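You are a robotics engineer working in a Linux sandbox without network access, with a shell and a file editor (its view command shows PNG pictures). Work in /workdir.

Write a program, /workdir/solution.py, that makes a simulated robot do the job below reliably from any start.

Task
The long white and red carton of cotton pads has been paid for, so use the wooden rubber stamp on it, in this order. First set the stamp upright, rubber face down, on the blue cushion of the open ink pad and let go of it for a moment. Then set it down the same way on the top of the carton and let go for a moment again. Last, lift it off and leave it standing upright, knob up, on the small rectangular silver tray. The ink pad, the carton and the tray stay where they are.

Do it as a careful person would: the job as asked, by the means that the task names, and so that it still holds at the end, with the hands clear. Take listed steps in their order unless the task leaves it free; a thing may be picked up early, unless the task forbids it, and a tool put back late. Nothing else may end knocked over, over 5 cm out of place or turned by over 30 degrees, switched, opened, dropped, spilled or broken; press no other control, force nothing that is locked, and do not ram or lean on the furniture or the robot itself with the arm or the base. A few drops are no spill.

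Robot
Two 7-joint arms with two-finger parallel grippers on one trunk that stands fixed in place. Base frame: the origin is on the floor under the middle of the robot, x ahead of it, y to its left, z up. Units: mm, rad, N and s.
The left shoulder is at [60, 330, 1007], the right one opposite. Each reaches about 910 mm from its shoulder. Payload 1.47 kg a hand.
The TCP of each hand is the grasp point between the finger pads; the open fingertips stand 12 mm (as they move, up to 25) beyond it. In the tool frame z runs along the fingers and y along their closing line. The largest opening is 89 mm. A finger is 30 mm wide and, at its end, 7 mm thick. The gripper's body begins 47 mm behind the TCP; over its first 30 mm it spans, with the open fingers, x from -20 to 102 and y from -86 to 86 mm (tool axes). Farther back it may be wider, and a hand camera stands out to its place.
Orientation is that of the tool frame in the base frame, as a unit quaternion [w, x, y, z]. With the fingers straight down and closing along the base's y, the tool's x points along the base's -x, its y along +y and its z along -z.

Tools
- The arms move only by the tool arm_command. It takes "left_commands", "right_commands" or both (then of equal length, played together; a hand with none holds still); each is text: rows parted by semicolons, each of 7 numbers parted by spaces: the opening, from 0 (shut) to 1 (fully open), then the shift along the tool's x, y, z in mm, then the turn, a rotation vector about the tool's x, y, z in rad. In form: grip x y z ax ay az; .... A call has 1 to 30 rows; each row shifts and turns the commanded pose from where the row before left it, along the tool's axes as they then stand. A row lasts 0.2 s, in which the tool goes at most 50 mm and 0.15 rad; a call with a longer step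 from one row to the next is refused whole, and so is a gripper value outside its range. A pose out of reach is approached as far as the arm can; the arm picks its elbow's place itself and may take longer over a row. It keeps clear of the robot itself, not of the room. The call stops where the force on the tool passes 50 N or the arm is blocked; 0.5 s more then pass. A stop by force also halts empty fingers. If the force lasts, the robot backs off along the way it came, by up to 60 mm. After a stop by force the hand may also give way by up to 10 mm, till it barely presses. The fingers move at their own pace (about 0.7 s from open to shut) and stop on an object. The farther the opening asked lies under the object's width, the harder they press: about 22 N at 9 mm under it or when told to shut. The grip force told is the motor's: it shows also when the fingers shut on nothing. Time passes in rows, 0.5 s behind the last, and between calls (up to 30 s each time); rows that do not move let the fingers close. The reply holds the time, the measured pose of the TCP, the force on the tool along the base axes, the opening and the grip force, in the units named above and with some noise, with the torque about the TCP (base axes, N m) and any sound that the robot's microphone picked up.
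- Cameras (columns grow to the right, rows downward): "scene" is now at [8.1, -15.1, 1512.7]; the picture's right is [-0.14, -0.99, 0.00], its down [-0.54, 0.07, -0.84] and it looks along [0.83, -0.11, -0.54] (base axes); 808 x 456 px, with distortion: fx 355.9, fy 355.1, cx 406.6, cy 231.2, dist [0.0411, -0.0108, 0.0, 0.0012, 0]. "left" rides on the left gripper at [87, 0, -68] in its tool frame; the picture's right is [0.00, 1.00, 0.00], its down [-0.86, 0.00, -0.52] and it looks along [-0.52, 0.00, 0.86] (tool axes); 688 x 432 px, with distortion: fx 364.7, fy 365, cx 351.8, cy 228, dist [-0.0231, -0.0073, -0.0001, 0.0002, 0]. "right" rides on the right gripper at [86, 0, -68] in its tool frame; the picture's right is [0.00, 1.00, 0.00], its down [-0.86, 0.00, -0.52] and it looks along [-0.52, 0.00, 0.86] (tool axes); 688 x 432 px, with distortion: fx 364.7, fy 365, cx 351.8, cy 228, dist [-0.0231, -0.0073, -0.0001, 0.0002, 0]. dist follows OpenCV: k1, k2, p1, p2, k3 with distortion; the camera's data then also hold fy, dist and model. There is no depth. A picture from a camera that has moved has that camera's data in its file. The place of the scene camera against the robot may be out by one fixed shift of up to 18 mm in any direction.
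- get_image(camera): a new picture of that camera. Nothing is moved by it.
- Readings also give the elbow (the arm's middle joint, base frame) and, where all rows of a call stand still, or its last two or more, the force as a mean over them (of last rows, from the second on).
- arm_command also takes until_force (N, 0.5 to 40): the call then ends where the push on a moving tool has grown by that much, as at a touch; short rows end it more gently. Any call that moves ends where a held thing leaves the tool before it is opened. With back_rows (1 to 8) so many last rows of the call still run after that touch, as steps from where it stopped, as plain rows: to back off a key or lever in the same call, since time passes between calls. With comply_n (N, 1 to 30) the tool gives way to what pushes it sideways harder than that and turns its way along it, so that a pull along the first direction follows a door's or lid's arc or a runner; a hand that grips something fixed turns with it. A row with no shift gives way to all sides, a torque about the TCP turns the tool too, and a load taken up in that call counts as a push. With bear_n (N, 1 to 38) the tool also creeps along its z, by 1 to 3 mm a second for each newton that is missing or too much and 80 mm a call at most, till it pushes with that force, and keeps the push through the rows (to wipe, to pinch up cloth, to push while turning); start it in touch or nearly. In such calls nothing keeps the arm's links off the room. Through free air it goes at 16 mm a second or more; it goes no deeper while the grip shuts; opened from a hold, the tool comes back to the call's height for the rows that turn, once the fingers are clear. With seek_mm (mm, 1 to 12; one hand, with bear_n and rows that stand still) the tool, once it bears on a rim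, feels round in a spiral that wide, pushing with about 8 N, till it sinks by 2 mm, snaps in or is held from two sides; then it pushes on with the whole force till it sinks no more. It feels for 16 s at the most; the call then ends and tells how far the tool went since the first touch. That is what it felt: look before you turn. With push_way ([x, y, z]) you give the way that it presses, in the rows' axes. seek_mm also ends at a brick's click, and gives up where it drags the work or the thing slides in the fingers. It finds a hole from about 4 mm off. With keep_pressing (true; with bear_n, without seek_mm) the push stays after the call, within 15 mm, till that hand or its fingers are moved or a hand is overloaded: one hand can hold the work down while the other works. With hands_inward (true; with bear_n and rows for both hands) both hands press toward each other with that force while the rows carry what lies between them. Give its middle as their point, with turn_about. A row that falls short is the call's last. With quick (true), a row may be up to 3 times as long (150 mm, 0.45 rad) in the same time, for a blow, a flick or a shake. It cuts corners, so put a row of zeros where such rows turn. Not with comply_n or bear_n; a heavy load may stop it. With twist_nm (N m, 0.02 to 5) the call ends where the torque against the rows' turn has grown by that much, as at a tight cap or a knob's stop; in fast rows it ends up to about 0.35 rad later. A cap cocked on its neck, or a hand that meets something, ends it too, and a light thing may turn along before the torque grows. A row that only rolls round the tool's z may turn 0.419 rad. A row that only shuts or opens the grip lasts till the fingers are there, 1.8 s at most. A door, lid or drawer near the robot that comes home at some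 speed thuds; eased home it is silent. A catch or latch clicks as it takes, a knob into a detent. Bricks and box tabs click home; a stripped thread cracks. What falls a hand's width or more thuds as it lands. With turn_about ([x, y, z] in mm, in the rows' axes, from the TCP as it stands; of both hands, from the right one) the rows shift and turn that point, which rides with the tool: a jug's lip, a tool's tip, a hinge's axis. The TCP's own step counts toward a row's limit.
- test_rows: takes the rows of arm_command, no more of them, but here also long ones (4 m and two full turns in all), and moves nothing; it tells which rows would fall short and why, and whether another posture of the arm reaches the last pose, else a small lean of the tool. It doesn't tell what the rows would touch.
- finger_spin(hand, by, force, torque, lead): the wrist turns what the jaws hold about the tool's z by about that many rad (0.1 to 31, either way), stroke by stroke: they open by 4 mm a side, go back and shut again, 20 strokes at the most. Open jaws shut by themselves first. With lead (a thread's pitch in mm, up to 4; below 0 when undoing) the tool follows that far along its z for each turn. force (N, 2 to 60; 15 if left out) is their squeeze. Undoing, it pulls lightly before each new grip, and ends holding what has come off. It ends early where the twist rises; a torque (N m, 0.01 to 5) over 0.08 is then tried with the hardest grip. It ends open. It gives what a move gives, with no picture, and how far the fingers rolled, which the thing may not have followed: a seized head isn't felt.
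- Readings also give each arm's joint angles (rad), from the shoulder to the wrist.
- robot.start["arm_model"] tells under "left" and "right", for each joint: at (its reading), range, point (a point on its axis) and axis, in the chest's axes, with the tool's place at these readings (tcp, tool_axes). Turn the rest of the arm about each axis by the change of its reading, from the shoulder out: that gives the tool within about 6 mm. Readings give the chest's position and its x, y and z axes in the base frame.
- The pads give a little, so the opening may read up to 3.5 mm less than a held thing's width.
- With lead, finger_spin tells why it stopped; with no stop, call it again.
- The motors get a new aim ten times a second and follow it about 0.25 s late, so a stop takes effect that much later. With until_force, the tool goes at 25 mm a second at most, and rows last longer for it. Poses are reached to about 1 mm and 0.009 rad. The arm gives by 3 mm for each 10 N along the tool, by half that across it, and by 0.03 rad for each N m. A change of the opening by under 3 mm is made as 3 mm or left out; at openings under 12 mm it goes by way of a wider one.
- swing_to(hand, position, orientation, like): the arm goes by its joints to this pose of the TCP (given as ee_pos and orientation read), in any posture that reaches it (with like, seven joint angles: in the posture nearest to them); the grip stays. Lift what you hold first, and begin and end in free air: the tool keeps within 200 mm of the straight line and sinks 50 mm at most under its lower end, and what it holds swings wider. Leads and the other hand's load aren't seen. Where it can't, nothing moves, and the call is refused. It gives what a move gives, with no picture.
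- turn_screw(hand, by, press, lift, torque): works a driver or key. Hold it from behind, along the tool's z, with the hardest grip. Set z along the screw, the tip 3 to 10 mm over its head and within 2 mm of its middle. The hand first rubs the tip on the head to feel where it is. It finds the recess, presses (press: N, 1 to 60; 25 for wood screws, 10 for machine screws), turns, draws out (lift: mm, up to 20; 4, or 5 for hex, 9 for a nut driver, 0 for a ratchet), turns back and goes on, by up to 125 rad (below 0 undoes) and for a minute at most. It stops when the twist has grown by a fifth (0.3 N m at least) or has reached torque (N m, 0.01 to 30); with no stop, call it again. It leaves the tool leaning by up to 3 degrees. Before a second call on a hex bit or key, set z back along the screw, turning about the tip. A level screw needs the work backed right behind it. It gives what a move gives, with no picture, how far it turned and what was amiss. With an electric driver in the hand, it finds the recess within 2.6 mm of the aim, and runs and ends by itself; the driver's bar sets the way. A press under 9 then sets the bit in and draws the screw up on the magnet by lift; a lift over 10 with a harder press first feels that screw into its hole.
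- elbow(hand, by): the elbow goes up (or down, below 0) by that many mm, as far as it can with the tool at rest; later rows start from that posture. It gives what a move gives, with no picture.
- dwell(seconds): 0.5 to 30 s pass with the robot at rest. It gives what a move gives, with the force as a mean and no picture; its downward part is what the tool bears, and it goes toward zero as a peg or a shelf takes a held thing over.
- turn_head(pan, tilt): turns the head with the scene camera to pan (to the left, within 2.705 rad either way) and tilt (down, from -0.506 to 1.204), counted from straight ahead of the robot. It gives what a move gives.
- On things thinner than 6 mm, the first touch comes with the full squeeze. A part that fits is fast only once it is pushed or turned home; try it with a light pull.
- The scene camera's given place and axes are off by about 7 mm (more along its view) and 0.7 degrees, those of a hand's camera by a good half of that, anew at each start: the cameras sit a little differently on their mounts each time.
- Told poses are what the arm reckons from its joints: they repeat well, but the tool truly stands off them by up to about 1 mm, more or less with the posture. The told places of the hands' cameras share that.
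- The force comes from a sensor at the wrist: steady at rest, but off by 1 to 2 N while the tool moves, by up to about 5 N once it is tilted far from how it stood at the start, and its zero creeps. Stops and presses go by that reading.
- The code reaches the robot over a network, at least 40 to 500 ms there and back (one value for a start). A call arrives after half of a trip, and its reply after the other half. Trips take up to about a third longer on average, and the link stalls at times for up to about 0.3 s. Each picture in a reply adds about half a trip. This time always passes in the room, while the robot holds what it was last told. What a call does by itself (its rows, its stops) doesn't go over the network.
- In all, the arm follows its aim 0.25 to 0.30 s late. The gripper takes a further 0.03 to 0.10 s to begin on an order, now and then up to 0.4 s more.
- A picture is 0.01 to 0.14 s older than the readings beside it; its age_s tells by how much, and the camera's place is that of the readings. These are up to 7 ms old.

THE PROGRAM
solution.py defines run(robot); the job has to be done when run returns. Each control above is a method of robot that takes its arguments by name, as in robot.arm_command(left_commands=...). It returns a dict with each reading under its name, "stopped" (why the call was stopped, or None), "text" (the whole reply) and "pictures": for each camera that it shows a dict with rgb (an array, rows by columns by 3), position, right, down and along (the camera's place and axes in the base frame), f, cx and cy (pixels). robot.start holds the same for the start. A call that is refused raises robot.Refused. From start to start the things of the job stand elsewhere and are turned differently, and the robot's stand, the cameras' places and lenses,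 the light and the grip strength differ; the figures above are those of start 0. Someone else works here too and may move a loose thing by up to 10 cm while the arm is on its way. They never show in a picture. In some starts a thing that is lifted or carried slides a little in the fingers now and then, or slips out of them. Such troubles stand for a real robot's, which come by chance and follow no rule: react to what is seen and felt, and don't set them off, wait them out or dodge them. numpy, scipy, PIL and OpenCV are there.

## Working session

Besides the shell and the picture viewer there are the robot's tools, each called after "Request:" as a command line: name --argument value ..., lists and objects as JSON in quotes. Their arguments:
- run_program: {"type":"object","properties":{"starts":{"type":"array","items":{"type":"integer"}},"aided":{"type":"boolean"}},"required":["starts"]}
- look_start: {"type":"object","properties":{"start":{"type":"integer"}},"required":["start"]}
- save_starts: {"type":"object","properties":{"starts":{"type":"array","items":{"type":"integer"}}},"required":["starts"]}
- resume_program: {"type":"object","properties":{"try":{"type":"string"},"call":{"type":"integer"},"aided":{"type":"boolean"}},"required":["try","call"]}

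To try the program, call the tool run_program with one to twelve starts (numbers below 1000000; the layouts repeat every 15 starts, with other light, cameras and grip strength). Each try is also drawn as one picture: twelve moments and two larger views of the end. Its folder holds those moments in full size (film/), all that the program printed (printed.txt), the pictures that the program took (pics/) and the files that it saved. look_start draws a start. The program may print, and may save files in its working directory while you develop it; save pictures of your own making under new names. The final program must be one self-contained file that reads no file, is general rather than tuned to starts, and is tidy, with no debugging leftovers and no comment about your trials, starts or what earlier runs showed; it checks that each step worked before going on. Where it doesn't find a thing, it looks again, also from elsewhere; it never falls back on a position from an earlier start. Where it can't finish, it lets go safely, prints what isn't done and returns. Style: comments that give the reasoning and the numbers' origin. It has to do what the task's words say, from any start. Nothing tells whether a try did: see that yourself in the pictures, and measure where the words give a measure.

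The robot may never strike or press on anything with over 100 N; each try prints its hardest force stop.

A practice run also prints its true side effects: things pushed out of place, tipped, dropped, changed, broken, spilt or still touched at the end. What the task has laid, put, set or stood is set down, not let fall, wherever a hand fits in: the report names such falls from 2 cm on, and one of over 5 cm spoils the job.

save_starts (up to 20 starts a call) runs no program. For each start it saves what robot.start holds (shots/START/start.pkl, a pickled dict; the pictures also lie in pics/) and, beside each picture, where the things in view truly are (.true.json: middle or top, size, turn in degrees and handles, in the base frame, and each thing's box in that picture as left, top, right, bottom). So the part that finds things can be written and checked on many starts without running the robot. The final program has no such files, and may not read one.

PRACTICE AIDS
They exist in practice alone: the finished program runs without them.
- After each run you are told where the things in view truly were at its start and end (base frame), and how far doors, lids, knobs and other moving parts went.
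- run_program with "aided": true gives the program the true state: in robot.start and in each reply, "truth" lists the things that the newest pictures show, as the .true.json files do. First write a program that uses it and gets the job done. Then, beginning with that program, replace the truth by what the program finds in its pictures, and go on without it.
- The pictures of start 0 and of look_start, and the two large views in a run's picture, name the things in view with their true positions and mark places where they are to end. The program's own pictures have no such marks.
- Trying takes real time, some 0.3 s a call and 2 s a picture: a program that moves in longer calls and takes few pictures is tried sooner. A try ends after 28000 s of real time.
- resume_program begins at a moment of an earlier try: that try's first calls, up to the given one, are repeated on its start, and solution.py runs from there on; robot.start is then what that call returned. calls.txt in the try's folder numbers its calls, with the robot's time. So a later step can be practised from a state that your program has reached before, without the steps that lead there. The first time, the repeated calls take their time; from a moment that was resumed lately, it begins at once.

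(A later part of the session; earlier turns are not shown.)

```bash
cd /workdir; cat src/c_arm.py src/d_plan.py
```

```text
# -------------------------------------------------------------------- arms

# Openings as shares of the widest, 89 mm: wide to see the stamp between the
# fingers, 8 mm to each side of the knob to get past neighbours, and the full grip.
OPEN, AJAR, SHUT = 0.7, 0.54, 0.0
STAMP_HULL = np.vstack([BLOCK_AT + corners(BLOCK + [0, 0, 3]), corners([KNOB - 2] * 3)])
STAMP_OUTLINE = 1.08 * STAMP_HULL   # what it hides in a picture, with room for the fit's error
# The wrist's last bend lies 247 mm behind the TCP and 76 mm off the tool's axis,
# and gets 649 mm from the shoulder at most (all from the arm's model).
WRIST_BACK, WRIST_ASIDE, WRIST_REACH = 247.0, 76.0, 649.0
CAMERA_AT, CAMERA_LOOKS = np.array([86.5, 0, -68]), np.array([-0.52, 0, 0.86])     # in the tool frame
VIEW_TILT = 0.54    # with this tilt a hand's camera looks straight down
LEVEL_TILT = 1.4    # from here on the wrist is turned over, or that bend would hang down to the table


class Setback(Exception):
    """A step did not work. It is done again from a new look."""


class Refusal(Setback):
    """The robot would not make a move, and nothing has moved."""


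class Arm:
    """One arm with its gripper and camera. Both arms share one dict of readings."""

    def __init__(self, robot, side, readings):
        self.robot, self.side, self.readings = robot, side, readings
        self.outward = 1 if side == 'left' else -1
        chest = Pose(np.array(readings['chest position']), np.array(readings['chest axes']).T)
        model = readings['arm_model'][side]
        self.model_joints, self.limits = np.array(model['at']), np.array(model['range'])
        self.pivots, self.axes = chest.points(model['point']), unit(np.array(model['axis']) @ chest.R.T)
        self.model_tool = chest @ Pose(np.array(model['tcp']), np.array(model['tool_axes']).T)
        self.shoulder = self.pivots[0]
        self.opening = 1.0
        self.mount = np.zeros(3)    # the camera's true place against its told one
        self.load = None            # the held stamp, in the tool's frame

    def reading(self, name):
        return np.array(self.readings[f'{self.side}_{name}'], float)

    @property
    def pose(self):
        return Pose(self.reading('ee_pos'), Rotation.from_quat(np.roll(self.reading('orientation'), -1)).as_matrix())

    def holds(self):
        """Whether something keeps the fingers apart. The neck is 15 mm thick."""
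        return self.opening == SHUT and self.reading('grip_width') > 10

    # Where the arm can go

    def bearing(self, tool):
        return np.arctan2(tool.p[..., 1] - self.shoulder[1], tool.p[..., 0] - self.shoulder[0])

    def roll(self, tool):
        """How far the tool's heading is off the line from the shoulder."""
        return wrap(heading_of(tool) - self.bearing(tool))

    def spare_reach(self, tool):
        fingers = tool.R[..., 2]
        wrist = tool.p - WRIST_BACK * fingers - self.shoulder
        across = np.linalg.norm(np.cross(wrist, fingers), axis=-1)
        return WRIST_REACH - np.hypot((wrist * fingers).sum(-1), across - WRIST_ASIDE)

    def within_reach(self, tool):
        """That pose, drawn towards the shoulder at its height as far as need be."""
        shifts = np.arange(0, 400, 2)[:, None] * unit((self.shoulder - tool.p) * [1, 1, 0])
        return tool.moved(shifts[np.minimum(self.spare_reach(tool.moved(shifts)), 10).argmax()])

    def aimed(self, tool, point):
        """That pose within reach, and turned till the point is well inside the
        picture: 0.3 rad off its middle at most, where its upper edge is 0.56 off."""
        for _ in range(3):
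            tool = self.within_reach(tool)
            off = np.cross(CAMERA_LOOKS, unit(tool.local(point) - CAMERA_AT))
            tool = Pose(tool.p, tool.R @ turn(unit(off) * max(np.linalg.norm(off) - 0.3, 0)))
        return self.within_reach(tool)

    def lowered_nose(self, tool, limit):
        """That pose, tilted back towards 30 degrees as far as `limit` and the reach allow."""
        for dip in np.arange(min(limit, np.arcsin(tool.R[2, 0]) - 0.52), 0, -0.04):
            dipped = Pose(tool.p, tool.R @ turn([0, -dip, 0]))
            if self.spare_reach(dipped) > 50:
                return dipped
        return tool

    def joints_for(self, goal):
        """Joint angles for a pose with the elbow up, by damped least squares; or None."""
        bearing, roll = -self.outward * self.bearing(goal), -self.outward * self.roll(goal)
        joints = np.array([bearing, -0.16, 0, 1.9, 0, 0.87, -roll])
        if tilt_of(goal) > LEVEL_TILT:
            side = np.copysign(1, roll)
            joints = np.array([bearing - 0.2 * side, 0.1, 0.1 * side, 2.5, 2.2 * side, 1.1, -2.6 * side])
        for _ in range(80):
            joints = np.clip(joints, self.limits[:, 0] + 0.05, self.limits[:, 1] - 0.05)
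            link, pivots, axes = Pose(np.zeros(3), np.eye(3)), [], []
            for pivot, axis, R in zip(self.pivots, self.axes, turn(self.axes * (joints - self.model_joints)[:, None])):
                pivots.append(link.points(pivot))
                axes.append(link.R @ axis)
                link = link @ Pose(pivot - R @ pivot, R)
            tool = link @ self.model_tool
            # 300 mm of shift weigh as much as a radian.
            error = np.r_[(goal.p - tool.p) / 300, Rotation.from_matrix(goal.R @ tool.R.T).as_rotvec()]
            if np.linalg.norm(error) < 2e-3:
                return joints
            effect = np.hstack([np.cross(axes, tool.p - pivots) / 300, axes]).T
            change = effect.T @ np.linalg.solve(effect @ effect.T + 2e-3 * np.eye(6), error)
            joints = joints + change * 0.3 / max(np.abs(change).max(), 0.3)
        return None

    # Moves

    def call(self, control, **arguments):
        """Run a control, and notice if it has cost the hand its load."""
        try:
            reply = getattr(self.robot, control)(**arguments)
        except self.robot.Refused as why:
            raise Refusal(f'The {self.side} arm refused a move: {why}')
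        self.readings.update(reply)
        if self.load is not None and not self.holds():
            raise Setback(f'The stamp has slipped out of the {self.side} hand.')
        return reply['stopped']

    def as_commands(self, steps):
        rows = (' '.join(f'{value:.4f}' for value in (self.opening, *step)) for step in steps)
        return {f'{self.side}_commands': '; '.join(rows)}

    def steps_along(self, path, pace, spin=0.12):
        """Steps of `pace` mm and `spin` rad at most, each in the tool's axes of its time."""
        steps = []
        for a, b in zip([self.pose, *path], path):
            twist = Rotation.from_matrix(a.R.T @ b.R).as_rotvec()
            count = int(max(np.linalg.norm(b.p - a.p) / pace, np.linalg.norm(twist) / spin)) + 1
            steps += [np.r_[(b.p - a.p) @ a.R @ turn(twist * i / count), twist] / count for i in range(count)]
        return steps

    def can_follow(self, path):
        """Try that path without moving. A test takes only 30 rows, but also long ones."""
        stride = len(path) // 30 + 1
        steps = self.steps_along(path[(len(path) - 1) % stride::stride], np.inf, np.inf)
        return f'{self.side} hand would fall short' not in self.robot.test_rows(**self.as_commands(steps))

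    def follow(self, path, pace=30.0, **options):
        """Go through these poses in straight lines; tells why if it was stopped."""
        steps = self.steps_along(path, pace)
        for first in range(0, len(steps), 30):
            stopped = self.call('arm_command', **self.as_commands(steps[first:first + 30]), **options)
            if stopped:
                return stopped
        return None

    def is_at(self, goal):
        """Near enough: the arm gives by 3 mm for 10 N, and a grip that a low edge
        stops 8 mm short still has the knob's middle between the fingers."""
        return np.linalg.norm(self.pose.p - goal.p) < 8 and angle_between(self.pose, goal) < 0.06

    def expect(self, goal, stopped):
        if not self.is_at(goal):
            raise Setback(f'The {self.side} hand did not arrive: {stopped or "out of reach"}.')

    def go(self, goal, pace=30.0, **options):
        self.expect(goal, self.follow([goal], pace, **options))

    def swing(self, goal):
        """Go by the joints. Where the hand has too far to both roll and tilt, the
        robot finds no way; then it is first rolled, with the wrist in its usual bend."""
        try:
            self.swing_directly(goal)
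        except Refusal:
            between = not_below(Pose((self.pose.p + goal.p) / 2, tool_axes(heading_of(goal), VIEW_TILT)), goal.p[2])
            self.swing_directly(self.within_reach(between))
            self.swing_directly(goal)

    def swing_directly(self, goal):
        joints = self.joints_for(goal)
        posture = {} if joints is None else {'like': joints.tolist()}
        orientation = np.roll(Rotation.from_matrix(goal.R).as_quat(), 1).tolist()
        self.expect(goal, self.call('swing_to', hand=self.side, position=goal.p.tolist(),
                                    orientation=orientation, **posture))

    def set_jaws(self, opening):
        self.opening, self.load = opening, None
        self.call('arm_command', **self.as_commands([np.zeros(6)]))

    def bear_down(self, force):
        """Push straight down with this force for a second and a half."""
        self.call('arm_command', **self.as_commands(np.zeros((8, 6))),
                  bear_n=float(force), push_way=(-UP @ self.pose.R).tolist())

    # Sight

    def shot(self):
        return self.robot.get_image(camera=self.side)['pictures'][self.side], self.pose

    def picture(self, shot, tool):
        """That shot, without the fingers and what they hold."""
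        picture = Picture(shot, tool.R @ self.mount)
        half, tip = self.reading('grip_width') / 2, fingertip(self.reading('grip_width')) + 1
        finger = [(half - 1.5, tip), (half + 9, tip), (half - 1.5, -25), (half + 20, -25)]
        for side in (-1, 1):
            picture.hide(tool.points([(x, side * y, z) for x in (-17, 17) for y, z in finger]))
        if self.load is not None:
            picture.hide((tool @ self.load).points(STAMP_OUTLINE))
        return picture

    def look(self):
        return self.picture(*self.shot())


# ---------------------------------------------------------------- planning

HOVER = 34.0        # the carried stamp's height over things: it can slide 30 mm down in the fingers
RUN_UP = 55.0       # the last, straight stretch to a grip: the fingertips begin it 15 mm short of the knob
AROUND = np.radians(np.arange(0, 360, 10))


def ring(radius, z):
    return [(radius * np.cos(a), radius * np.sin(a), z) for a in np.arange(8) * np.pi / 4]


# The open hand in the tool frame: the fingers, the gripper's body as specified
# and the round wrist behind it, and where the wrist's bend may be.
FINGERS = np.array([(x, side * y, z) for x in (-15, 0, 15) for side in (-1, 1)
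                    for y, z in ((18, 24), (32, 22), (39, 0), (45, -25))], float)
GRIPPER = np.vstack([grid((-20, 20, 61, 102), np.linspace(-86, 86, 7), (-47, -77))]
                    + [ring(48, z) for z in range(-90, -300, -40)])
BEND = np.array(ring(WRIST_ASIDE + 50, -WRIST_BACK))

# Shifts along a face and turns on it that leave the whole block on it, with
# 8 mm or more to spare. The tray is wide enough for any turn, if only just.
LEEWAY = {'pad': ((0,), (0, -0.2, 0.2)),
          'carton': ((0, -30, 30, -60, 60), (0,)),
          'tray': ((0, -15, 15), (0, -0.25, 0.25, -0.5, 0.5, -0.8, 0.8))}

# One carry: `grip` is the tool in the stamp's frame, `goal` is where the stamp goes.
Step = namedtuple('Step', 'cost arm grip goal')
NO_STEP = Step(np.inf, None, None, None)


def cheapest(steps):
    return min(steps, key=lambda step: step.cost, default=NO_STEP)


def knob_grips(stamp, headings, tilts, room):
    """Tool poses that close on the knob, across the stamp's axis.

    The knob sits 6 mm above the TCP, which leaves it most room to slide. Where
    the fingers may only go `room` below its middle, it sits nearer to their
    lower corner, equally far from both edges.
    """
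    heading, tilt = grid(headings, tilts).T
    R = tool_axes(heading, tilt)
    sin, cos = np.abs(np.sin(tilt)), np.cos(tilt)
    from_side = np.minimum(15 + 6 * sin, room / (sin + cos))
    from_tip = np.minimum(24.5 + 6 * cos, (room - from_side * sin) / cos)
    knob = np.stack([np.sign(tilt) * (from_side - 15), 0 * tilt, 24.5 - from_tip], 1)
    grips = Pose(stamp.p - (R @ knob[..., None])[..., 0], R)
    return grips.at(np.abs(R[:, :, 1] @ stamp.R[:, 2]) < 0.2)


def neck_grips(stamp, headings, tilt):
    """Tool poses square to the stamp's axis: the fingers fit between knob and
    block with a millimetre to spare on each side, and reach 12 mm past the axis."""
    R = tool_axes(headings, tilt)
    return Pose(stamp.points([0, 0, -28]) - 12 * R[:, :, 2], R)


def resting_grips(stamp):
    """Standing, the fingers may come down to the block. Lying, they stop 2.5 mm
    above what the knob lies on; if the knob is hemmed in, the neck may be free."""
    axis = stamp.R[:, 2]
    if axis[2] > 0.8:
        return knob_grips(stamp, AROUND, np.radians([15, 22, 30, 38, 45, 52]), 41.0)
    ways = np.arctan2(axis[1], axis[0]) + np.array([0, np.pi])
    knob = knob_grips(stamp, ways[0] + AROUND, np.radians([-34, -28, -22, -16, -8, 5, 18, 30, 42]), KNOB - 2.5)
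    neck = neck_grips(stamp, ways, np.arcsin(axis[2]) * np.array([1, -1]))
    return Pose(np.concatenate([knob.p, neck.p]), np.concatenate([knob.R, neck.R]))


class Room:
    """What is known of the table and the things on it, and the ways among them."""

    def __init__(self, arms):
        self.arms = arms
        self.table = None       # z of the table's top
        self.front = None       # x of the table's front edge
        self.places = {}        # poses of the faces that the stamp is set on
        self.overview = []      # the latest pictures of the whole table
        self.whim = 0.0         # chance added to costs, so that a new attempt differs

    def gap(self, points):
        """About how far these points are from the table and the things on it."""
        height = points[..., 2] - self.table
        gap = np.maximum(height, self.front - points[..., 0])
        for name, face in self.places.items():
            gap = np.minimum(gap, np.maximum(outside(face, BODY[name], points), height - BODY[name][2]))
        return gap

    def top_near(self, points, reach):
        """The height of the highest thing within `reach` of each point."""
        top = np.zeros(points.shape[:-1])
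        for name, face in self.places.items():
            top = np.maximum(top, BODY[name][2] * (outside(face, BODY[name], points) < reach))
        return self.table + top

    def levels(self, near=np.zeros(3), reach=np.inf):
        """Heights that the stamp may rest on there. The tray's is as good as the table's."""
        return [self.table] + [self.table + FACE[name][2] for name, face in self.places.items()
                               if name != 'tray' and outside(face, BODY[name], near) < reach]

    def awkwardness(self, arm, tools):
        """A cost for each tool pose: low with the hand straight, well within reach
        and clear of things, infinite where it cannot be. 1 is worth a radian of roll."""
        reach = np.min([arm.spare_reach(each) for each in (tools, tools.moved(HOVER * UP), backed(tools, RUN_UP))], 0)
        cost = np.full(len(reach), np.inf)
        near = (reach > 12) & (tools.R[:, 2, 0] > -0.6) & (tilt_of(tools) < 1.7)    # never from below
        tools, reach = tools.at(near), reach[near]
        fingers, gripper, bend = (self.gap(placed(*tools, part)).min(1) for part in (FINGERS, GRIPPER, BEND))
        level = tilt_of(tools) > LEVEL_TILT
        gripper = np.where(level, gripper, np.minimum(gripper, bend))
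        # The pad's box is wider than the pad, so the fingers may seem to be in it.
        possible = (fingers > -15) & (gripper > 5)
        cost[near] = np.where(possible, 0, np.inf) + (
            np.minimum(arm.roll(tools) ** 2, 2 * np.abs(arm.roll(tools))) + tilt_of(tools) + 3 * level
            + 3 * np.abs(tools.R[:, 2, 1]) + np.maximum(60 - reach, 0) / 30
            + (np.maximum(25 - fingers, 0) / 12) ** 2 + (np.maximum(35 - gripper, 0) / 18) ** 2)
        return cost + self.whim * RANDOM.random(len(cost))

    def best_step(self, arm, stamp, picks, goals, goal_costs, held=False):
        """The cheapest pair of a tool pose at the stamp and a goal for it."""
        pick_costs = np.zeros(1) if held else self.awkwardness(arm, picks)
        i, j = grid(*(np.flatnonzero(np.isfinite(costs)) for costs in (pick_costs, goal_costs))).T
        if not len(i):
            return NO_STEP
        grips = stamp.inverse() @ picks
        puts = goals.at(j) @ grips.at(i)
        costs = pick_costs[i] + goal_costs[j] + self.awkwardness(arm, puts)
        for k in np.argsort(costs)[:12]:
            poses = [puts.at(k)] if held else [puts.at(k), picks.at(i[k])]
            if np.isfinite(costs[k]) and all(arm.joints_for(pose) is not None for pose in poses):
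                return Step(costs[k], arm, grips.at(i[k]), goals.at(j[k]))
        return NO_STEP

    def spots(self, name):
        """Poses of the stamp standing on that face, with costs that favour its middle.

        Pressing on a part that overhangs the table would tip the thing. So near
        the table's edge they lie further in, with 5 mm of the face left to spare.
        """
        face = self.places[name]
        middle = face.moved([np.clip(self.front + 20 - face.p[0], 0, FACE[name][1] - BLOCK[1] - 5), 0, FOOT])
        shift, twist, half_turn = grid(*LEEWAY[name], (0, np.pi)).T
        spots = middle @ Pose(np.outer(shift, [1, 0, 0]), turn(np.outer(twist + half_turn, UP)))
        unsafe = outside(face, FACE[name], placed(*spots, RUBBER)).max(1) > -4.5
        unsafe |= (shift != 0) & (spots.p[:, 0] < self.front + 35)
        return spots, np.abs(shift) / max(*LEEWAY[name][0], 1) + 2 * twist ** 2 + np.where(unsafe, np.inf, 0)

    def direct(self, stamp, goals, costs):
        return cheapest(self.best_step(arm, stamp, resting_grips(stamp), goals, costs) for arm in self.arms)

    def receiving(self, arm, stamp, name):
        """The step that takes the offered stamp from the far side, the fingers
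        staying above those of the other hand, which end 13 mm below the knob's middle."""
        headings = -arm.outward * np.radians([60, 70, 80, 90])
        return self.best_step(arm, stamp, knob_grips(stamp, headings, np.radians([38, 45]), 11.5), *self.spots(name))

    def handing_over(self, stamp, name):
        """The step that takes the stamp by its neck and offers it to the other hand,
        between the arms, over the table and higher than the carton."""
        if not upright(stamp):
            return NO_STEP
        steps, picks = [], neck_grips(stamp, AROUND, np.radians(88))
        for giver, taker in (self.arms, self.arms[::-1]):
            offer = Pose(np.array([np.clip(self.front + 120, 620, 680), 50 * taker.outward, self.table + 130]),
                         tool_axes(taker.outward * np.radians(70), np.radians(88)))
            # The offer leans inwards too, and the wrist cannot change sides on the way.
            costs = self.awkwardness(giver, picks) + np.where(giver.roll(picks) * taker.outward > 0.15, 0, np.inf)
            for i in np.argsort(costs)[:5]:
                if np.isfinite(costs[i]) and giver.joints_for(picks.at(i)) is not None:
                    grip = stamp.inverse() @ picks.at(i)
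                    goal = offer @ grip.inverse()
                    steps.append(Step(costs[i] + self.receiving(taker, goal, name).cost, giver, grip, goal))
        return cheapest(steps)

    def elbow_room(self, points):
        """How far points are, seen from above, from the things and the table's edge."""
        return np.min([points[..., 0] - self.front]
                      + [outside(face, BODY[name], points) for name, face in self.places.items()], 0)

    def free_spots(self):
        """A few places of bare wood, clear of things and towards the middle."""
        spots = patch(self.front + np.arange(55, 200, 15), np.arange(-400, 401, 20), self.table)
        around = spots[:, None] + np.array(ring(25, 0) + ring(50, 0))
        bare, views = 0, 0
        for picture in self.overview:
            _, _, warm, seen = picture.colour_at(around)
            bare, views = bare + (seen * (warm > 0.2)).sum(1), views + seen.sum(1)
        spots = spots[(self.elbow_room(spots) > 50) & (bare >= 0.85 * views)]
        rating = np.minimum(self.elbow_room(spots), 90) - np.abs(spots[:, 1]) / 8 - spots[:, 0] / 10
        return spots[peaks(spots, rating, 80, 5)]

    def table_spots(self, up):
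        """Poses of the stamp on the free spots, with that direction of it upwards."""
        spots = self.free_spots() + UP * (FOOT if up[2] > 0 else KNOB)
        turns = HEADINGS[::4] @ Rotation.align_vectors(UP, up)[0].as_matrix()
        poses = Pose(np.repeat(spots, len(turns), 0), np.tile(turns, (len(spots), 1, 1)))
        return poses.at(self.elbow_room(placed(*poses, STAMP_HULL)).min(1) > 15)

    def relaying(self, stamp, name):
        """The step to a free spot from which the stamp can go on. It stays on its
        side if it lies, since standing it on the table may leave a mark."""
        for up in (resting_way(stamp), UP):
            goals = self.table_spots(up)
            onward = [self.direct(Pose(p, R), *self.spots(name)).cost for p, R in zip(*goals)]
            step = self.direct(stamp, goals, np.array(onward))
            if step.arm:
                return step
        return NO_STEP
```

```bash
cd /workdir; cat src/e_job.py
```

```text
# --------------------------------------------------------------------- job

TITLES = {'pad': 'the ink pad', 'carton': 'the carton', 'tray': 'the tray'}
# Ratings about midway between those of the thing itself and of its best look-alike.
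SURE = {'pad': 0.72, 'carton': 0.5, 'tray': 0.8}
# Places (x, and y to the hand's own side) to survey the table from. Each set covers
# all within reach; the second sees what things or fingers hide from the first.
VIEWS = [((540, 430), (680, 300), (540, 170)), ((580, 570), (700, 420), (620, 150))]
VIEW_HEIGHT = 1150.0    # above where the hands start, so clear of the table
BLIND_TILT = 0.95       # with more, what lies under the held stamp is hidden or out of the picture
SWING_HEIGHT = 220.0    # over the table: carton, stamp, fingertips and a swing's 50 mm of sag


def convincing(stamp, rating, share=1.0):
    """Whether a fit reaches that share of the rating that tells the stamp from other
    wooden things. Lying, it shows more outline, and more things look like it."""
    return stamp is not None and rating > share * (0.3 if upright(stamp) else 0.42)


class Job:
    def __init__(self, robot):
        readings = dict(robot.start)
        self.arms = [Arm(robot, side, readings) for side in HANDS]
        self.room = Room(self.arms)
        self.to_do = ['pad', 'carton', 'tray']
        self.stamp = None       # its pose; None while it has to be looked for
        self.last_seen = None   # the point to begin looking from
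        self.taken_from = None  # where it rested before it was picked up
        self.let_go_on = None   # the place that it was set on, till it is picked up again
        self.views = cycle(VIEWS)

    # Moving the empty hands

    def withdraw(self, arm):
        """Back out the way the fingers came in, and rise to where the arm can swing."""
        high = self.room.table + SWING_HEIGHT
        if arm.pose.p[2] < high - 5:
            out = arm.within_reach(backed(arm.pose, 90))
            arm.follow([out, arm.within_reach(not_below(out, high))])

    def travel(self, arm, goal):
        if self.room.table is not None:
            self.withdraw(arm)
        arm.swing(arm.within_reach(goal))

    def rest(self, arm):
        """Out of the other hand's way, high above the table's edge."""
        goal = Pose(np.array([450, 420 * arm.outward, VIEW_HEIGHT]), tool_axes(0, 0.26))
        if np.linalg.norm(arm.pose.p - goal.p) > 20:
            self.travel(arm, goal)

    def vantage(self, arm, tool):
        """High behind that grip, where the camera sees the stamp and its surroundings."""
        return arm.aimed(not_below(backed(tool, 150), max(self.room.table + SWING_HEIGHT, tool.p[2] + 130)), tool.p)

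    # Finding things

    def hide_stamp(self, pictures):
        """Disregard the stamp if its place is known: it may rest on the thing looked for."""
        if self.stamp is not None:
            for picture in pictures:
                picture.hide(self.stamp.points(STAMP_OUTLINE))

    def survey(self):
        """Find whatever is not known, from more and more places."""
        room = self.room
        for _ in VIEWS:
            shots = {arm: [] for arm in self.arms}
            for x, y in next(self.views):
                for arm in self.arms:
                    self.travel(arm, Pose(np.array([x, arm.outward * y, VIEW_HEIGHT]), tool_axes(0, VIEW_TILT)))
                    shots[arm].append(arm.shot())
            first = room.table is None
            if first:
                for arm in self.arms:
                    arm.mount = mount_shift([(Picture(shot), tool) for shot, tool in shots[arm]])
            left, right = ([arm.picture(*shot) for shot in shots[arm]] for arm in self.arms)
            room.overview = left + right
            self.hide_stamp(room.overview)
            if first:
                room.table = table_height([*zip(left, left[1:]), *zip(right, right[1:])])
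            for name in FACE:
                if name not in room.places:
                    face, rating = find_place(room.overview, name, room.table)
                    if rating > SURE[name]:
                        room.places[name] = face
            if first and room.places:   # the things' own heights tell the table's to about 2 mm
                room.table = np.mean([face.p[2] - FACE[name][2] for name, face in room.places.items()])
            for name, face in room.places.items():
                face.p[2] = room.table + FACE[name][2]
            for levels, ways in (([room.table], [STANDING]), (room.levels(), [STANDING, LYING])):
                if self.stamp is None:  # from this far it rates lower, and a closer look follows
                    stamp, rating = find_stamp(room.overview, levels, ways=ways)
                    self.stamp = stamp if convincing(stamp, rating, 0.85) else None
            missing = [TITLES[name] for name in FACE if name not in room.places] + ['the stamp'] * (self.stamp is None)
            if not missing:
                if room.front is None:
                    nearest = min(thing.p[0] for thing in (self.stamp, *room.places.values()))
                    room.front = table_front(room.overview, room.table, nearest)
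                return
        raise Setback(f'Not found: {" and ".join(missing)}.')

    def look_down_on(self, spot):
        """Two pictures from above that point and to either side, by the nearer hand."""
        arm = min(self.arms, key=lambda arm: np.linalg.norm(spot - arm.shoulder))
        self.rest(self.other(arm))
        pictures = []
        for side in (-70, 70):
            above = np.array([max(spot[0], self.room.front + 100) - 70, spot[1] + side, self.room.table + 240])
            self.travel(arm, Pose(above, tool_axes(0, VIEW_TILT)))
            pictures.append(arm.look())
        return pictures

    def search_nearby(self):
        """Look for the stamp around where it was: it may have bounced, and been moved too."""
        spot, self.last_seen = self.last_seen, None
        pictures = self.look_down_on(spot)
        # The carton may hide it in one of the two pictures.
        for some in (pictures, pictures[:1], pictures[1:]):
            stamp, rating = find_stamp(some, self.room.levels(spot, 250), spot, 250)
            if convincing(stamp, rating):
                self.stamp = stamp
                return

    def lose(self, name):
        del self.room.places[name]
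        raise Setback(f'Lost sight of {TITLES[name]}.')

    def refit(self, name, pictures):
        """Refine that thing's pose from close by, where half of it in view is enough.
        False if it is not there, give or take twice the survey's error."""
        face = self.room.places[name]
        found, rating = fit_place(pictures, name, face, [4, 4, 0, 0, 0, 0.025], trust=0.8)
        if rating < 0.7 or np.linalg.norm(found.p - face.p) > 12:
            return False
        self.room.places[name] = found
        return True

    def relocate(self, name, pictures):
        """The same, but if it is not there, search as far as it may have been moved."""
        self.hide_stamp(pictures)
        if self.refit(name, pictures):
            return True
        face, rating = find_place(pictures, name, self.room.table, self.room.places[name].p)
        if rating > SURE[name]:
            self.room.places[name] = face
        return rating > SURE[name]

    def accept_stamp(self, fit, picture):
        """Believe a fit only if the newest picture bears it out, which takes less
        where it is as expected. Tells whether it is."""
        before, found = self.stamp, fit[0]
        self.stamp, self.last_seen = None, before.p
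        if found is not None:
            # Half a turn makes no difference to the stamp, but to a grip planned on it.
            found = found if found.R[:, 0] @ before.R[:, 0] > 0 else Pose(found.p, found.R * [-1, -1, 1])
            expected = np.linalg.norm(found.p - before.p) < 20 and angle_between(found, before) < 0.3
            if convincing(found, rate_stamp([picture], *found.at(np.newaxis))[0], 0.75 if expected else 1):
                self.stamp = found
                return expected
        raise Setback('The stamp is not where it was expected.')

    # Handling the stamp

    def other(self, arm):
        return self.arms[arm is self.arms[0]]

    def take(self, step, levels):
        """Close on the stamp, after a look from above and one from close by."""
        arm = step.arm
        self.travel(arm, self.vantage(arm, self.stamp @ step.grip))
        pictures = [arm.look()]
        known, anew = fit_stamp(pictures, self.stamp), find_stamp(pictures, levels, self.stamp.p)
        # With edges of the carton a wrong pose can rate as well as the right one, so it takes a fifth more.
        if not self.accept_stamp(anew if convincing(*anew) and anew[1] > 1.2 * known[1] else known, pictures[-1]):
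            raise Setback('The stamp has moved.')
        arm.opening = OPEN
        arm.go(arm.within_reach(backed(self.stamp @ step.grip, 70)))
        pictures.append(arm.look())
        if not self.accept_stamp(fit_stamp(pictures, self.stamp), pictures[-1]):
            raise Setback('The stamp has moved.')
        arm.opening, pick = AJAR, self.stamp @ step.grip
        arm.go(backed(pick, RUN_UP), pace=5)
        arm.go(pick, pace=5, until_force=6)
        arm.set_jaws(SHUT)
        # The knob reads 31 mm and the neck 23; the block's length or nothing reads otherwise.
        if not 18 < arm.reading('grip_width') < 35:
            self.stamp = None
            raise Setback('The fingers did not close on the stamp.')
        load = arm.pose.inverse() @ self.stamp
        arm.load = Pose(load.p * [1, 0, 1], load.R)     # the jaws have centred it
        self.stamp = self.let_go_on = None

    def cleared(self, arm, tool):
        """That pose, raised till stamp and hand are above all things near them. Near is
        60 mm: with the ramp up to there, that also clears a thing moved by 100 mm."""
        stamp, hand = tool @ arm.load, tool.points(GRIPPER)
        # A lying stamp may swing down about its knob; the block's corners are 69 mm from that.
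        held = np.vstack([stamp.points(STAMP_HULL), stamp.p + (HOVER - 78) * UP])
        lacking = [(self.room.top_near(points, 60) + margin - points[:, 2]).max()
                   for points, margin in ((held, HOVER), (hand, 15))]
        return tool.moved(max(*lacking, 0) * UP)

    def way_over(self, arm, end):
        """Tool poses from above here to above `end`: low, and away from the table's
        edge, so that the stamp neither falls far nor to the floor should it slip."""
        start = arm.pose
        # The wrist cannot roll on past half a turn, so the shorter way round may not do.
        sweep = arm.bearing(end) + arm.roll(end) - arm.bearing(start) - arm.roll(start)
        pitch = Rotation.from_matrix((turn(sweep * UP) @ start.R).T @ end.R).as_rotvec()
        count = int(np.linalg.norm((end.p - start.p)[:2]) / 30 + (abs(sweep) + np.linalg.norm(pitch)) / 0.25) + 1
        # Two stamp lengths from the edge to tumble in; beyond x = 720 the arms hardly reach across.
        lane, path = min(self.room.front + 170, 720), []
        for i in range(count + 1):
            share, from_ends = i / count, min(i, count - i)
            p = start.p + share * (end.p - start.p)
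            p[0] += np.clip(lane - p[0], 0, 20 * from_ends)
            tool = Pose(p, turn(share * sweep * UP) @ start.R @ turn(share * pitch))
            # A wrist that passes through straight may come out bent the way that reaches less.
            if tilt_of(tool) < LEVEL_TILT:
                tool = arm.lowered_nose(tool, 0.1 * from_ends)
            path.append(self.cleared(arm, tool))
        # Ramps in place of steps: 20 mm from one pose to the next at most.
        heights, order = np.array([tool.p[2] for tool in path]), np.arange(count + 1)
        heights = (heights - 20 * np.abs(order - order[:, None])).max(1)
        return [arm.within_reach(not_below(tool, height)) for tool, height in zip(path, heights)]

    def carry(self, arm, goal):
        """Bring the held stamp over that pose."""
        lifted, *path = self.way_over(arm, goal @ arm.load.inverse())
        arm.go(lifted, pace=12)
        if (tilt_of(lifted) > LEVEL_TILT) == (tilt_of(path[-1]) > LEVEL_TILT) and arm.can_follow(path):
            stopped = arm.follow(path)
            if stopped:
                arm.expect(path[-1], stopped)
        if not arm.is_at(path[-1]):     # the arm has to change its posture, which takes room
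            high = self.room.table + SWING_HEIGHT + 30
            arm.follow([arm.within_reach(not_below(arm.pose, high))])
            arm.swing(arm.within_reach(not_below(path[-1], high)))
            arm.go(path[-1])

    def set_down(self, arm, goal):
        """Feel for the top below, press lightly, let go and wait. The stamp may
        have slid down in the fingers, so the whole way down is felt."""
        tool = goal @ arm.load.inverse()
        arm.follow([tool.moved(HOVER * UP)], pace=5, until_force=3)
        idle = arm.reading('ft_force')[2]
        # At 8 mm/s the stop's delay of 0.25 s adds 2 mm, which is 6 N at most.
        arm.follow([tool.moved(-10 * UP)], pace=1.6, until_force=3)
        arm.bear_down(max(idle + 5, 1))
        if arm.reading('ft_force')[2] < idle + 2:
            raise Setback('The stamp met nothing to stand on.')
        self.stamp, self.last_seen = None, goal.p
        arm.set_jaws(OPEN)
        arm.call('dwell', seconds=1.5)

    def pass_on(self, giver, name):
        """Have the other hand take the offered stamp; returns that hand's step."""
        taker = self.other(giver)
        for attempts_left in (2, 1, 0):
            self.stamp = giver.pose @ giver.load
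            step = self.room.receiving(taker, self.stamp, name)
            if not step.arm:
                raise Setback('The other hand cannot take the stamp.')
            try:
                self.take(step, [self.stamp.p[2] - FOOT])
                break
            except Setback:
                if not (attempts_left and giver.holds()):
                    raise
                if self.stamp is not None:
                    giver.load = giver.pose.inverse() @ self.stamp
                taker.set_jaws(OPEN)
        giver.set_jaws(AJAR)
        giver.go(backed(giver.pose, 40), pace=15)
        self.rest(giver)
        return step

    def step_with_load(self, arm, goals, costs):
        return self.room.best_step(arm, arm.pose @ arm.load, arm.pose.at(np.newaxis), goals, costs, held=True)

    def look_aside(self, arm, name, picture):
        """Find that thing with the stamp in hand: step aside and point the camera
        down, so that the stamp hides little of it."""
        here, room = arm.pose, self.room
        shifts = grid(np.arange(-200, 201, 25), np.arange(-200, 201, 25), (60, 130))
        views = Pose(here.p + shifts, tool_axes(heading_of(here), min(tilt_of(here), VIEW_TILT)))
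        # Its edges should show, and as much as may be of where it could have been moved to.
        wanted = room.places[name].points(np.vstack([EDGES[name][::8, :3], ring(100, 0)]))
        rating = picture.share_seen(here.points((wanted - views.p[:, None]) @ views.R))
        rating -= (np.linalg.norm(shifts, axis=1) + 3 * np.maximum(room.front + 100 - views.p[:, 0], 0)) / 1500
        usable = (arm.spare_reach(views) > 20) & (views.p[:, 0] > room.front + 30)
        for i in peaks(shifts[usable], rating[usable], 140, 3):
            self.carry(arm, Pose(views.p[usable][i], views.R) @ arm.load)
            if self.relocate(name, [arm.look()]):
                return
        self.lose(name)

    def deliver(self, step, name):
        """Set the held stamp on that place, making sure first where exactly it is."""
        arm, spot = step.arm, self.room.places[name].inverse() @ step.goal
        self.carry(arm, step.goal)
        if tilt_of(arm.pose) < BLIND_TILT:
            picture = arm.look()
            if not self.refit(name, [picture]):
                self.look_aside(arm, name, picture)
                step = self.step_with_load(arm, *self.room.spots(name))
                if not step.arm:
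                    raise Setback(f'This grip no longer reaches {TITLES[name]}.')
                spot = self.room.places[name].inverse() @ step.goal
                self.carry(arm, step.goal)
        self.set_down(arm, self.room.places[name] @ spot)
        self.let_go_on = name

    def look_back(self, arm, name):
        """Back off, and see from two places how the stamp was left on that thing."""
        tool, pictures = arm.pose, []
        for view in (arm.within_reach(backed(tool, 70)), self.vantage(arm, tool)):
            arm.go(view, pace=20)
            pictures.append(arm.look())
        stamp, rating = find_stamp(pictures, self.room.levels(self.last_seen, 130), self.last_seen)
        if convincing(stamp, rating):
            self.stamp = stamp
        self.relocate(name, pictures)

    def bring_to(self, name):
        """Set the stamp on that place, or else on a spot from where it can go on."""
        room = self.room
        # Standing it up takes a hand too level to see the place, so that is checked beforehand.
        if not upright(self.stamp) and not self.relocate(name, self.look_down_on(room.places[name].p)):
            self.lose(name)
        direct, offer = room.direct(self.stamp, *room.spots(name)), room.handing_over(self.stamp, name)
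        step = cheapest([direct, offer])
        if not step.arm:
            step = room.relaying(self.stamp, name)
        if not step.arm:
            self.stamp, self.last_seen = None, self.stamp.p
            raise Setback(f'No grip gets the stamp to {TITLES[name]}.')
        self.rest(self.other(step.arm))
        self.take(step, room.levels(self.stamp.p, 130))
        self.taken_from = step.arm.pose @ step.arm.load
        if step is offer:
            self.carry(step.arm, step.goal)
            step = self.pass_on(step.arm, name)
        elif step is not direct:
            self.carry(step.arm, step.goal)
            return self.set_down(step.arm, step.goal)
        self.deliver(step, name)
        self.look_back(step.arm, name)

    def stands_on(self, name):
        """Whether the stamp was set on that place and is seen to stand upright,
        all of it on the face. Looks for whatever is not known."""
        if self.stamp is None and self.last_seen is not None:
            self.search_nearby()
        if self.stamp is None or len(self.room.places) < len(FACE):
            self.survey()
        face, rubber = self.room.places[name], self.stamp.points(RUBBER)
        # Fits are good to about 3 mm across; in height, stamp and face may each be 6 mm off.
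        on_face = outside(face, FACE[name], rubber).max() < 3 and abs(face.local(rubber)[:, 2].mean()) < 12
        return self.let_go_on == name and upright(self.stamp) and on_face

    def advance(self):
        """Tick off the next place if the stamp stands there, and take it on."""
        self.free_hands(self.put_aside)
        name = self.to_do[0]
        if self.stands_on(name):
            print(f'The stamp stands on {TITLES[self.to_do.pop(0)]}.')
            self.room.whim = 0.0
        elif self.let_go_on == name:
            self.let_go_on = None
            raise Setback(f'The stamp does not stand well on {TITLES[name]}.')
        # Lifted lying, the stamp may swing about its knob and then topple when it is
        # let go. That is harmless on the low pad, so it is inked anew before the carton.
        if self.to_do[:1] == ['carton'] and not upright(self.stamp):
            self.to_do.insert(0, 'pad')
        if self.to_do:
            self.bring_to(self.to_do[0])

    # After a setback

    def put_aside(self, arm):
        """Set the held stamp back, or on a free spot, or at worst straight down."""
        spots = [self.room.table_spots(up) for up in (resting_way(self.taken_from), UP)]
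        for goals in (self.taken_from.at(np.newaxis), *spots):
            step = self.step_with_load(arm, goals, np.zeros(len(goals.p)))
            if step.arm:
                self.carry(arm, step.goal)
                return self.set_down(arm, step.goal)
        self.lower_and_release(arm)

    def lower_and_release(self, arm):
        arm.follow([arm.pose.moved((self.room.table - arm.pose.p[2]) * UP)], pace=3, until_force=3)
        self.stamp, self.last_seen = None, arm.pose.p
        arm.set_jaws(OPEN)

    def free_hands(self, put_down):
        """Open the hands, having `put_down` see to the stamp if one still holds it."""
        for arm in sorted(self.arms, key=lambda arm: arm.load is not None and arm.holds()):
            if arm.load is not None and arm.holds():
                put_down(arm)
            elif arm.load is not None:
                self.stamp, self.last_seen = None, arm.pose.p
            if arm.opening < OPEN:
                arm.set_jaws(OPEN)
            if self.room.table is not None:
                self.withdraw(arm)


def attempt(action, *arguments):
    """Do that, and tell whether it went without a setback."""
    try:
        action(*arguments)
    except Setback as setback:
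        print(setback)
        return False
    return True


def run(robot):
    job = Job(robot)
    for _ in range(25):     # four rounds if all goes well; the rest is for setbacks
        if job.to_do and not attempt(job.advance):
            job.room.whim += 0.5
    attempt(job.free_hands, job.lower_and_release)
    for arm in job.arms:
        attempt(job.rest, arm)
    if job.to_do:
        print(f'Not done: standing the stamp on {" and then on ".join(TITLES[name] for name in job.to_do)}.')
```

```bash
cd /workdir; cp -r src dev/src_backup7; ls runs/033_start463 runs/033_start463/pics | head -60; wc -l runs/033_start463/log.txt; cat runs/033_start463/printed.txt | head -60; cat dev/tail.py dev/tail_topple.py
```

```text
runs/033_start463:
calls.txt
film
film.png
log.txt
meta.json
pics
printed.txt
solution.py

runs/033_start463/pics:
000_left.json
000_left.png
000_right.json
000_right.png
000_scene.json
000_scene.png
002_left.json
002_left.png
005_right.json
005_right.png
007_left.json
007_left.png
009_right.json
009_right.png
012_left.json
012_left.png
014_right.json
014_right.png
018_right.json
018_right.png
021_right.json
021_right.png
030_right.json
030_right.png
043_right.json
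043_right.png
045_right.json
045_right.png
048_right.json
048_right.png
050_right.json
050_right.png
054_left.json
054_left.png
057_left.json
057_left.png
074_left.json
074_left.png
076_left.json
076_left.png
080_right.json
080_right.png
082_right.json
082_right.png
091_right.json
091_right.png
099_right.json
099_right.png
101_right.json
571 runs/033_start463/log.txt
The stamp has slipped out of the right hand.
The stamp stands on the ink pad.
The stamp stands on the carton.
The stamp has slipped out of the right hand.
The stamp is not where it was expected.
The stamp is not where it was expected.
The stamp is not where it was expected.
The stamp is not where it was expected.
The stamp is not where it was expected.
The stamp is not where it was expected.
The stamp is not where it was expected.
The stamp is not where it was expected.
The stamp is not where it was expected.
The stamp is not where it was expected.
The stamp is not where it was expected.
The stamp is not where it was expected.
The stamp is not where it was expected.
The stamp is not where it was expected.
The stamp is not where it was expected.
The stamp is not where it was expected.
The stamp is not where it was expected.
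The stamp is not where it was expected.
The stamp is not where it was expected.
The stamp is not where it was expected.
The stamp is not where it was expected.
Not done: standing the stamp on the tray.


# ======================= development only =======================
import builtins, json, time, traceback
def print(*a):
    builtins.print(*a, file=open('log.txt', 'a'))
    if a and not str(a[0]).startswith(' '): builtins.print(*a)
def _r(v, n=0): return np.round(np.asarray(v, float), n).tolist()
def _pose(P): return None if P is None else (_r(P.p, 1), 'yaw', round(float(np.degrees(np.arctan2(P.R[1, 0], P.R[0, 0]))), 1), 'lean', round(float(np.degrees(np.arccos(np.clip(P.R[2, 2], -1, 1)))), 1))
_call = Arm.call
def call(self, control, **kw):
    try: return _call(self, control, **kw)
    finally:
        r = self.readings; T = self.pose
        extra = [l for l in r['text'].split('\n') if l and not l.startswith(('time_s', 'left_', 'right_', 'chest', 'head', 'left joints', 'right joints'))]
        n = kw.get(self.side + '_commands', '').count(';') + 1
        print(f"  {r['time_s']:6.1f} {self.side[0]} {control[:5]}{n} {[k for k in kw if k in ('until_force', 'bear_n')] or ''} p={_r(T.p, 1)} h{np.degrees(heading_of(T)):.0f} t{np.degrees(tilt_of(T)):.0f} F={_r(self.reading('ft_force'), 1)} w={self.reading('grip_width')} g={self.reading('finger_force')} q={_r(self.reading('joint angles'), 2)}", str(extra)[:200] if extra else '')
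Arm.call = call
_meta = []
_shot = Arm.shot
def shot(self):
    r = self.robot.get_image(camera=self.side)
    keep = [t for t in r.get('truth', []) if t['name'] in ('rubber stamp', 'ink pad', 'cotton pad carton', 'silver tray')]
    _meta.append(dict(cam=self.side, tag=traceback.extract_stack()[-3].name, truth=keep, width=float(self.reading('grip_width')), pos=_r(self.pose.p, 2), quat=_r(self.reading('orientation'), 4), mount=_r(self.mount, 2),
                      load=None if self.load is None else [self.load.p.tolist(), self.load.R.tolist()]))
    json.dump(_meta, open('meta.json', 'w'))
    print('   pic', len(_meta) + 2, _meta[-1]['tag'], [(t['name'][:6], t.get('centre', t.get('top')), t['yaw'], t.get('tilt')) for t in keep if t['name'] != 'ink pad' or 'top' in t] or '')
    return r['pictures'][self.side], self.pose
Arm.shot = shot
def _spy(name, show):
    f = globals()[name]
    def g(*a, **k):
        t = time.process_time(); out = f(*a, **k); print('    ', name, show(a, out), f'{time.process_time() - t:.1f}s'); return out
    globals()[name] = g
_spy('find_stamp', lambda a, o: (len(a[0]), _pose(o[0]), round(o[1], 2)))
_spy('find_place', lambda a, o: (a[1], len(a[0]), _pose(o[0]), round(o[1], 2)))
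_spy('mount_shift', lambda a, o: _r(o, 1))
_spy('table_height', lambda a, o: o)
_spy('table_front', lambda a, o: (o, a[1]))
_un = Job.refit
def refit(self, name, pictures):
    face = self.room.places[name]
    found, rating = fit_place(pictures, name, face, [4, 4, 0, 0, 0, 0.025], trust=0.8)
    out = _un(self, name, pictures); print('     refit', name, out, round(rating, 2), _r(found.p - face.p, 1), _r(found.p, 1)); return out
Job.refit = refit
def can_follow(self, path, _f=Arm.can_follow):
    out = _f(self, path); print('     can_follow', len(path), out); return out
Arm.can_follow = can_follow
_acc = Job.accept_stamp
def accept_stamp(self, fit, picture):
    print('     accept', _pose(fit[0]), round(fit[1], 2), fit[0] and round(float(rate_stamp([picture], fit[0].p[None], fit[0].R[None])[0]), 2))
    return _acc(self, fit, picture)
Job.accept_stamp = accept_stamp
_take = Job.take
def take(self, step, levels):
    a, b = self.stamp @ step.grip, step.goal @ step.grip
    print(f"  TAKE {step.arm.side} cost {step.cost:.1f} tilt {np.degrees(tilt_of(a)):.0f}/{np.degrees(tilt_of(b)):.0f} roll {np.degrees(step.arm.roll(a)):.0f}/{np.degrees(step.arm.roll(b)):.0f} goal {_pose(step.goal)}")
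    return _take(self, step, levels)
Job.take = take


# ---- practice only: tip the stamp over on the pad and on the tray once each
_tipped = set()
_set_down = Job.set_down
_g = [None]
def set_down(self, arm, goal):
    name = self.to_do[0]
    if name != 'carton' and name not in _tipped and np.linalg.norm((goal.p - self.room.places[name].p)[:2]) < 30 and tilt_of(arm.pose) < 0.95:
        _tipped.add(name)
        t = arm.pose
        forward = unit(t.R[:, 2] * [1, 1, 0])
        arm.follow([Pose(t.p - forward * _g[0].uniform(15, 30), t.R @ turn([0, min(1.3, 1.6 - tilt_of(t)), 0]))], 15)
        arm.follow([arm.pose.moved(-45 * UP)], 8, until_force=4)
        print('  PRACTICE TIP at', _r(arm.pose.p))
        arm.opening = 0.6
        arm.robot.arm_command(**arm.as_commands([np.zeros(6)]))
        arm.readings.update(arm.robot.arm_command(**arm.as_commands([np.r_[12 * UP @ arm.pose.R, 0, 0, 0]] * 4)))
        arm.opening = SHUT
        arm.robot.arm_command(**arm.as_commands([np.zeros(6)]))
        arm.call('arm_command', **arm.as_commands([np.zeros(6)]))
    return _set_down(self, arm, goal)
Job.set_down = set_down
_run = run
def run(robot):
    _g[0] = np.random.default_rng(int(abs(robot.start['left_ee_pos'][0] * 1000 + robot.start['right_ee_pos'][1] * 10)))
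    _run(robot)
```

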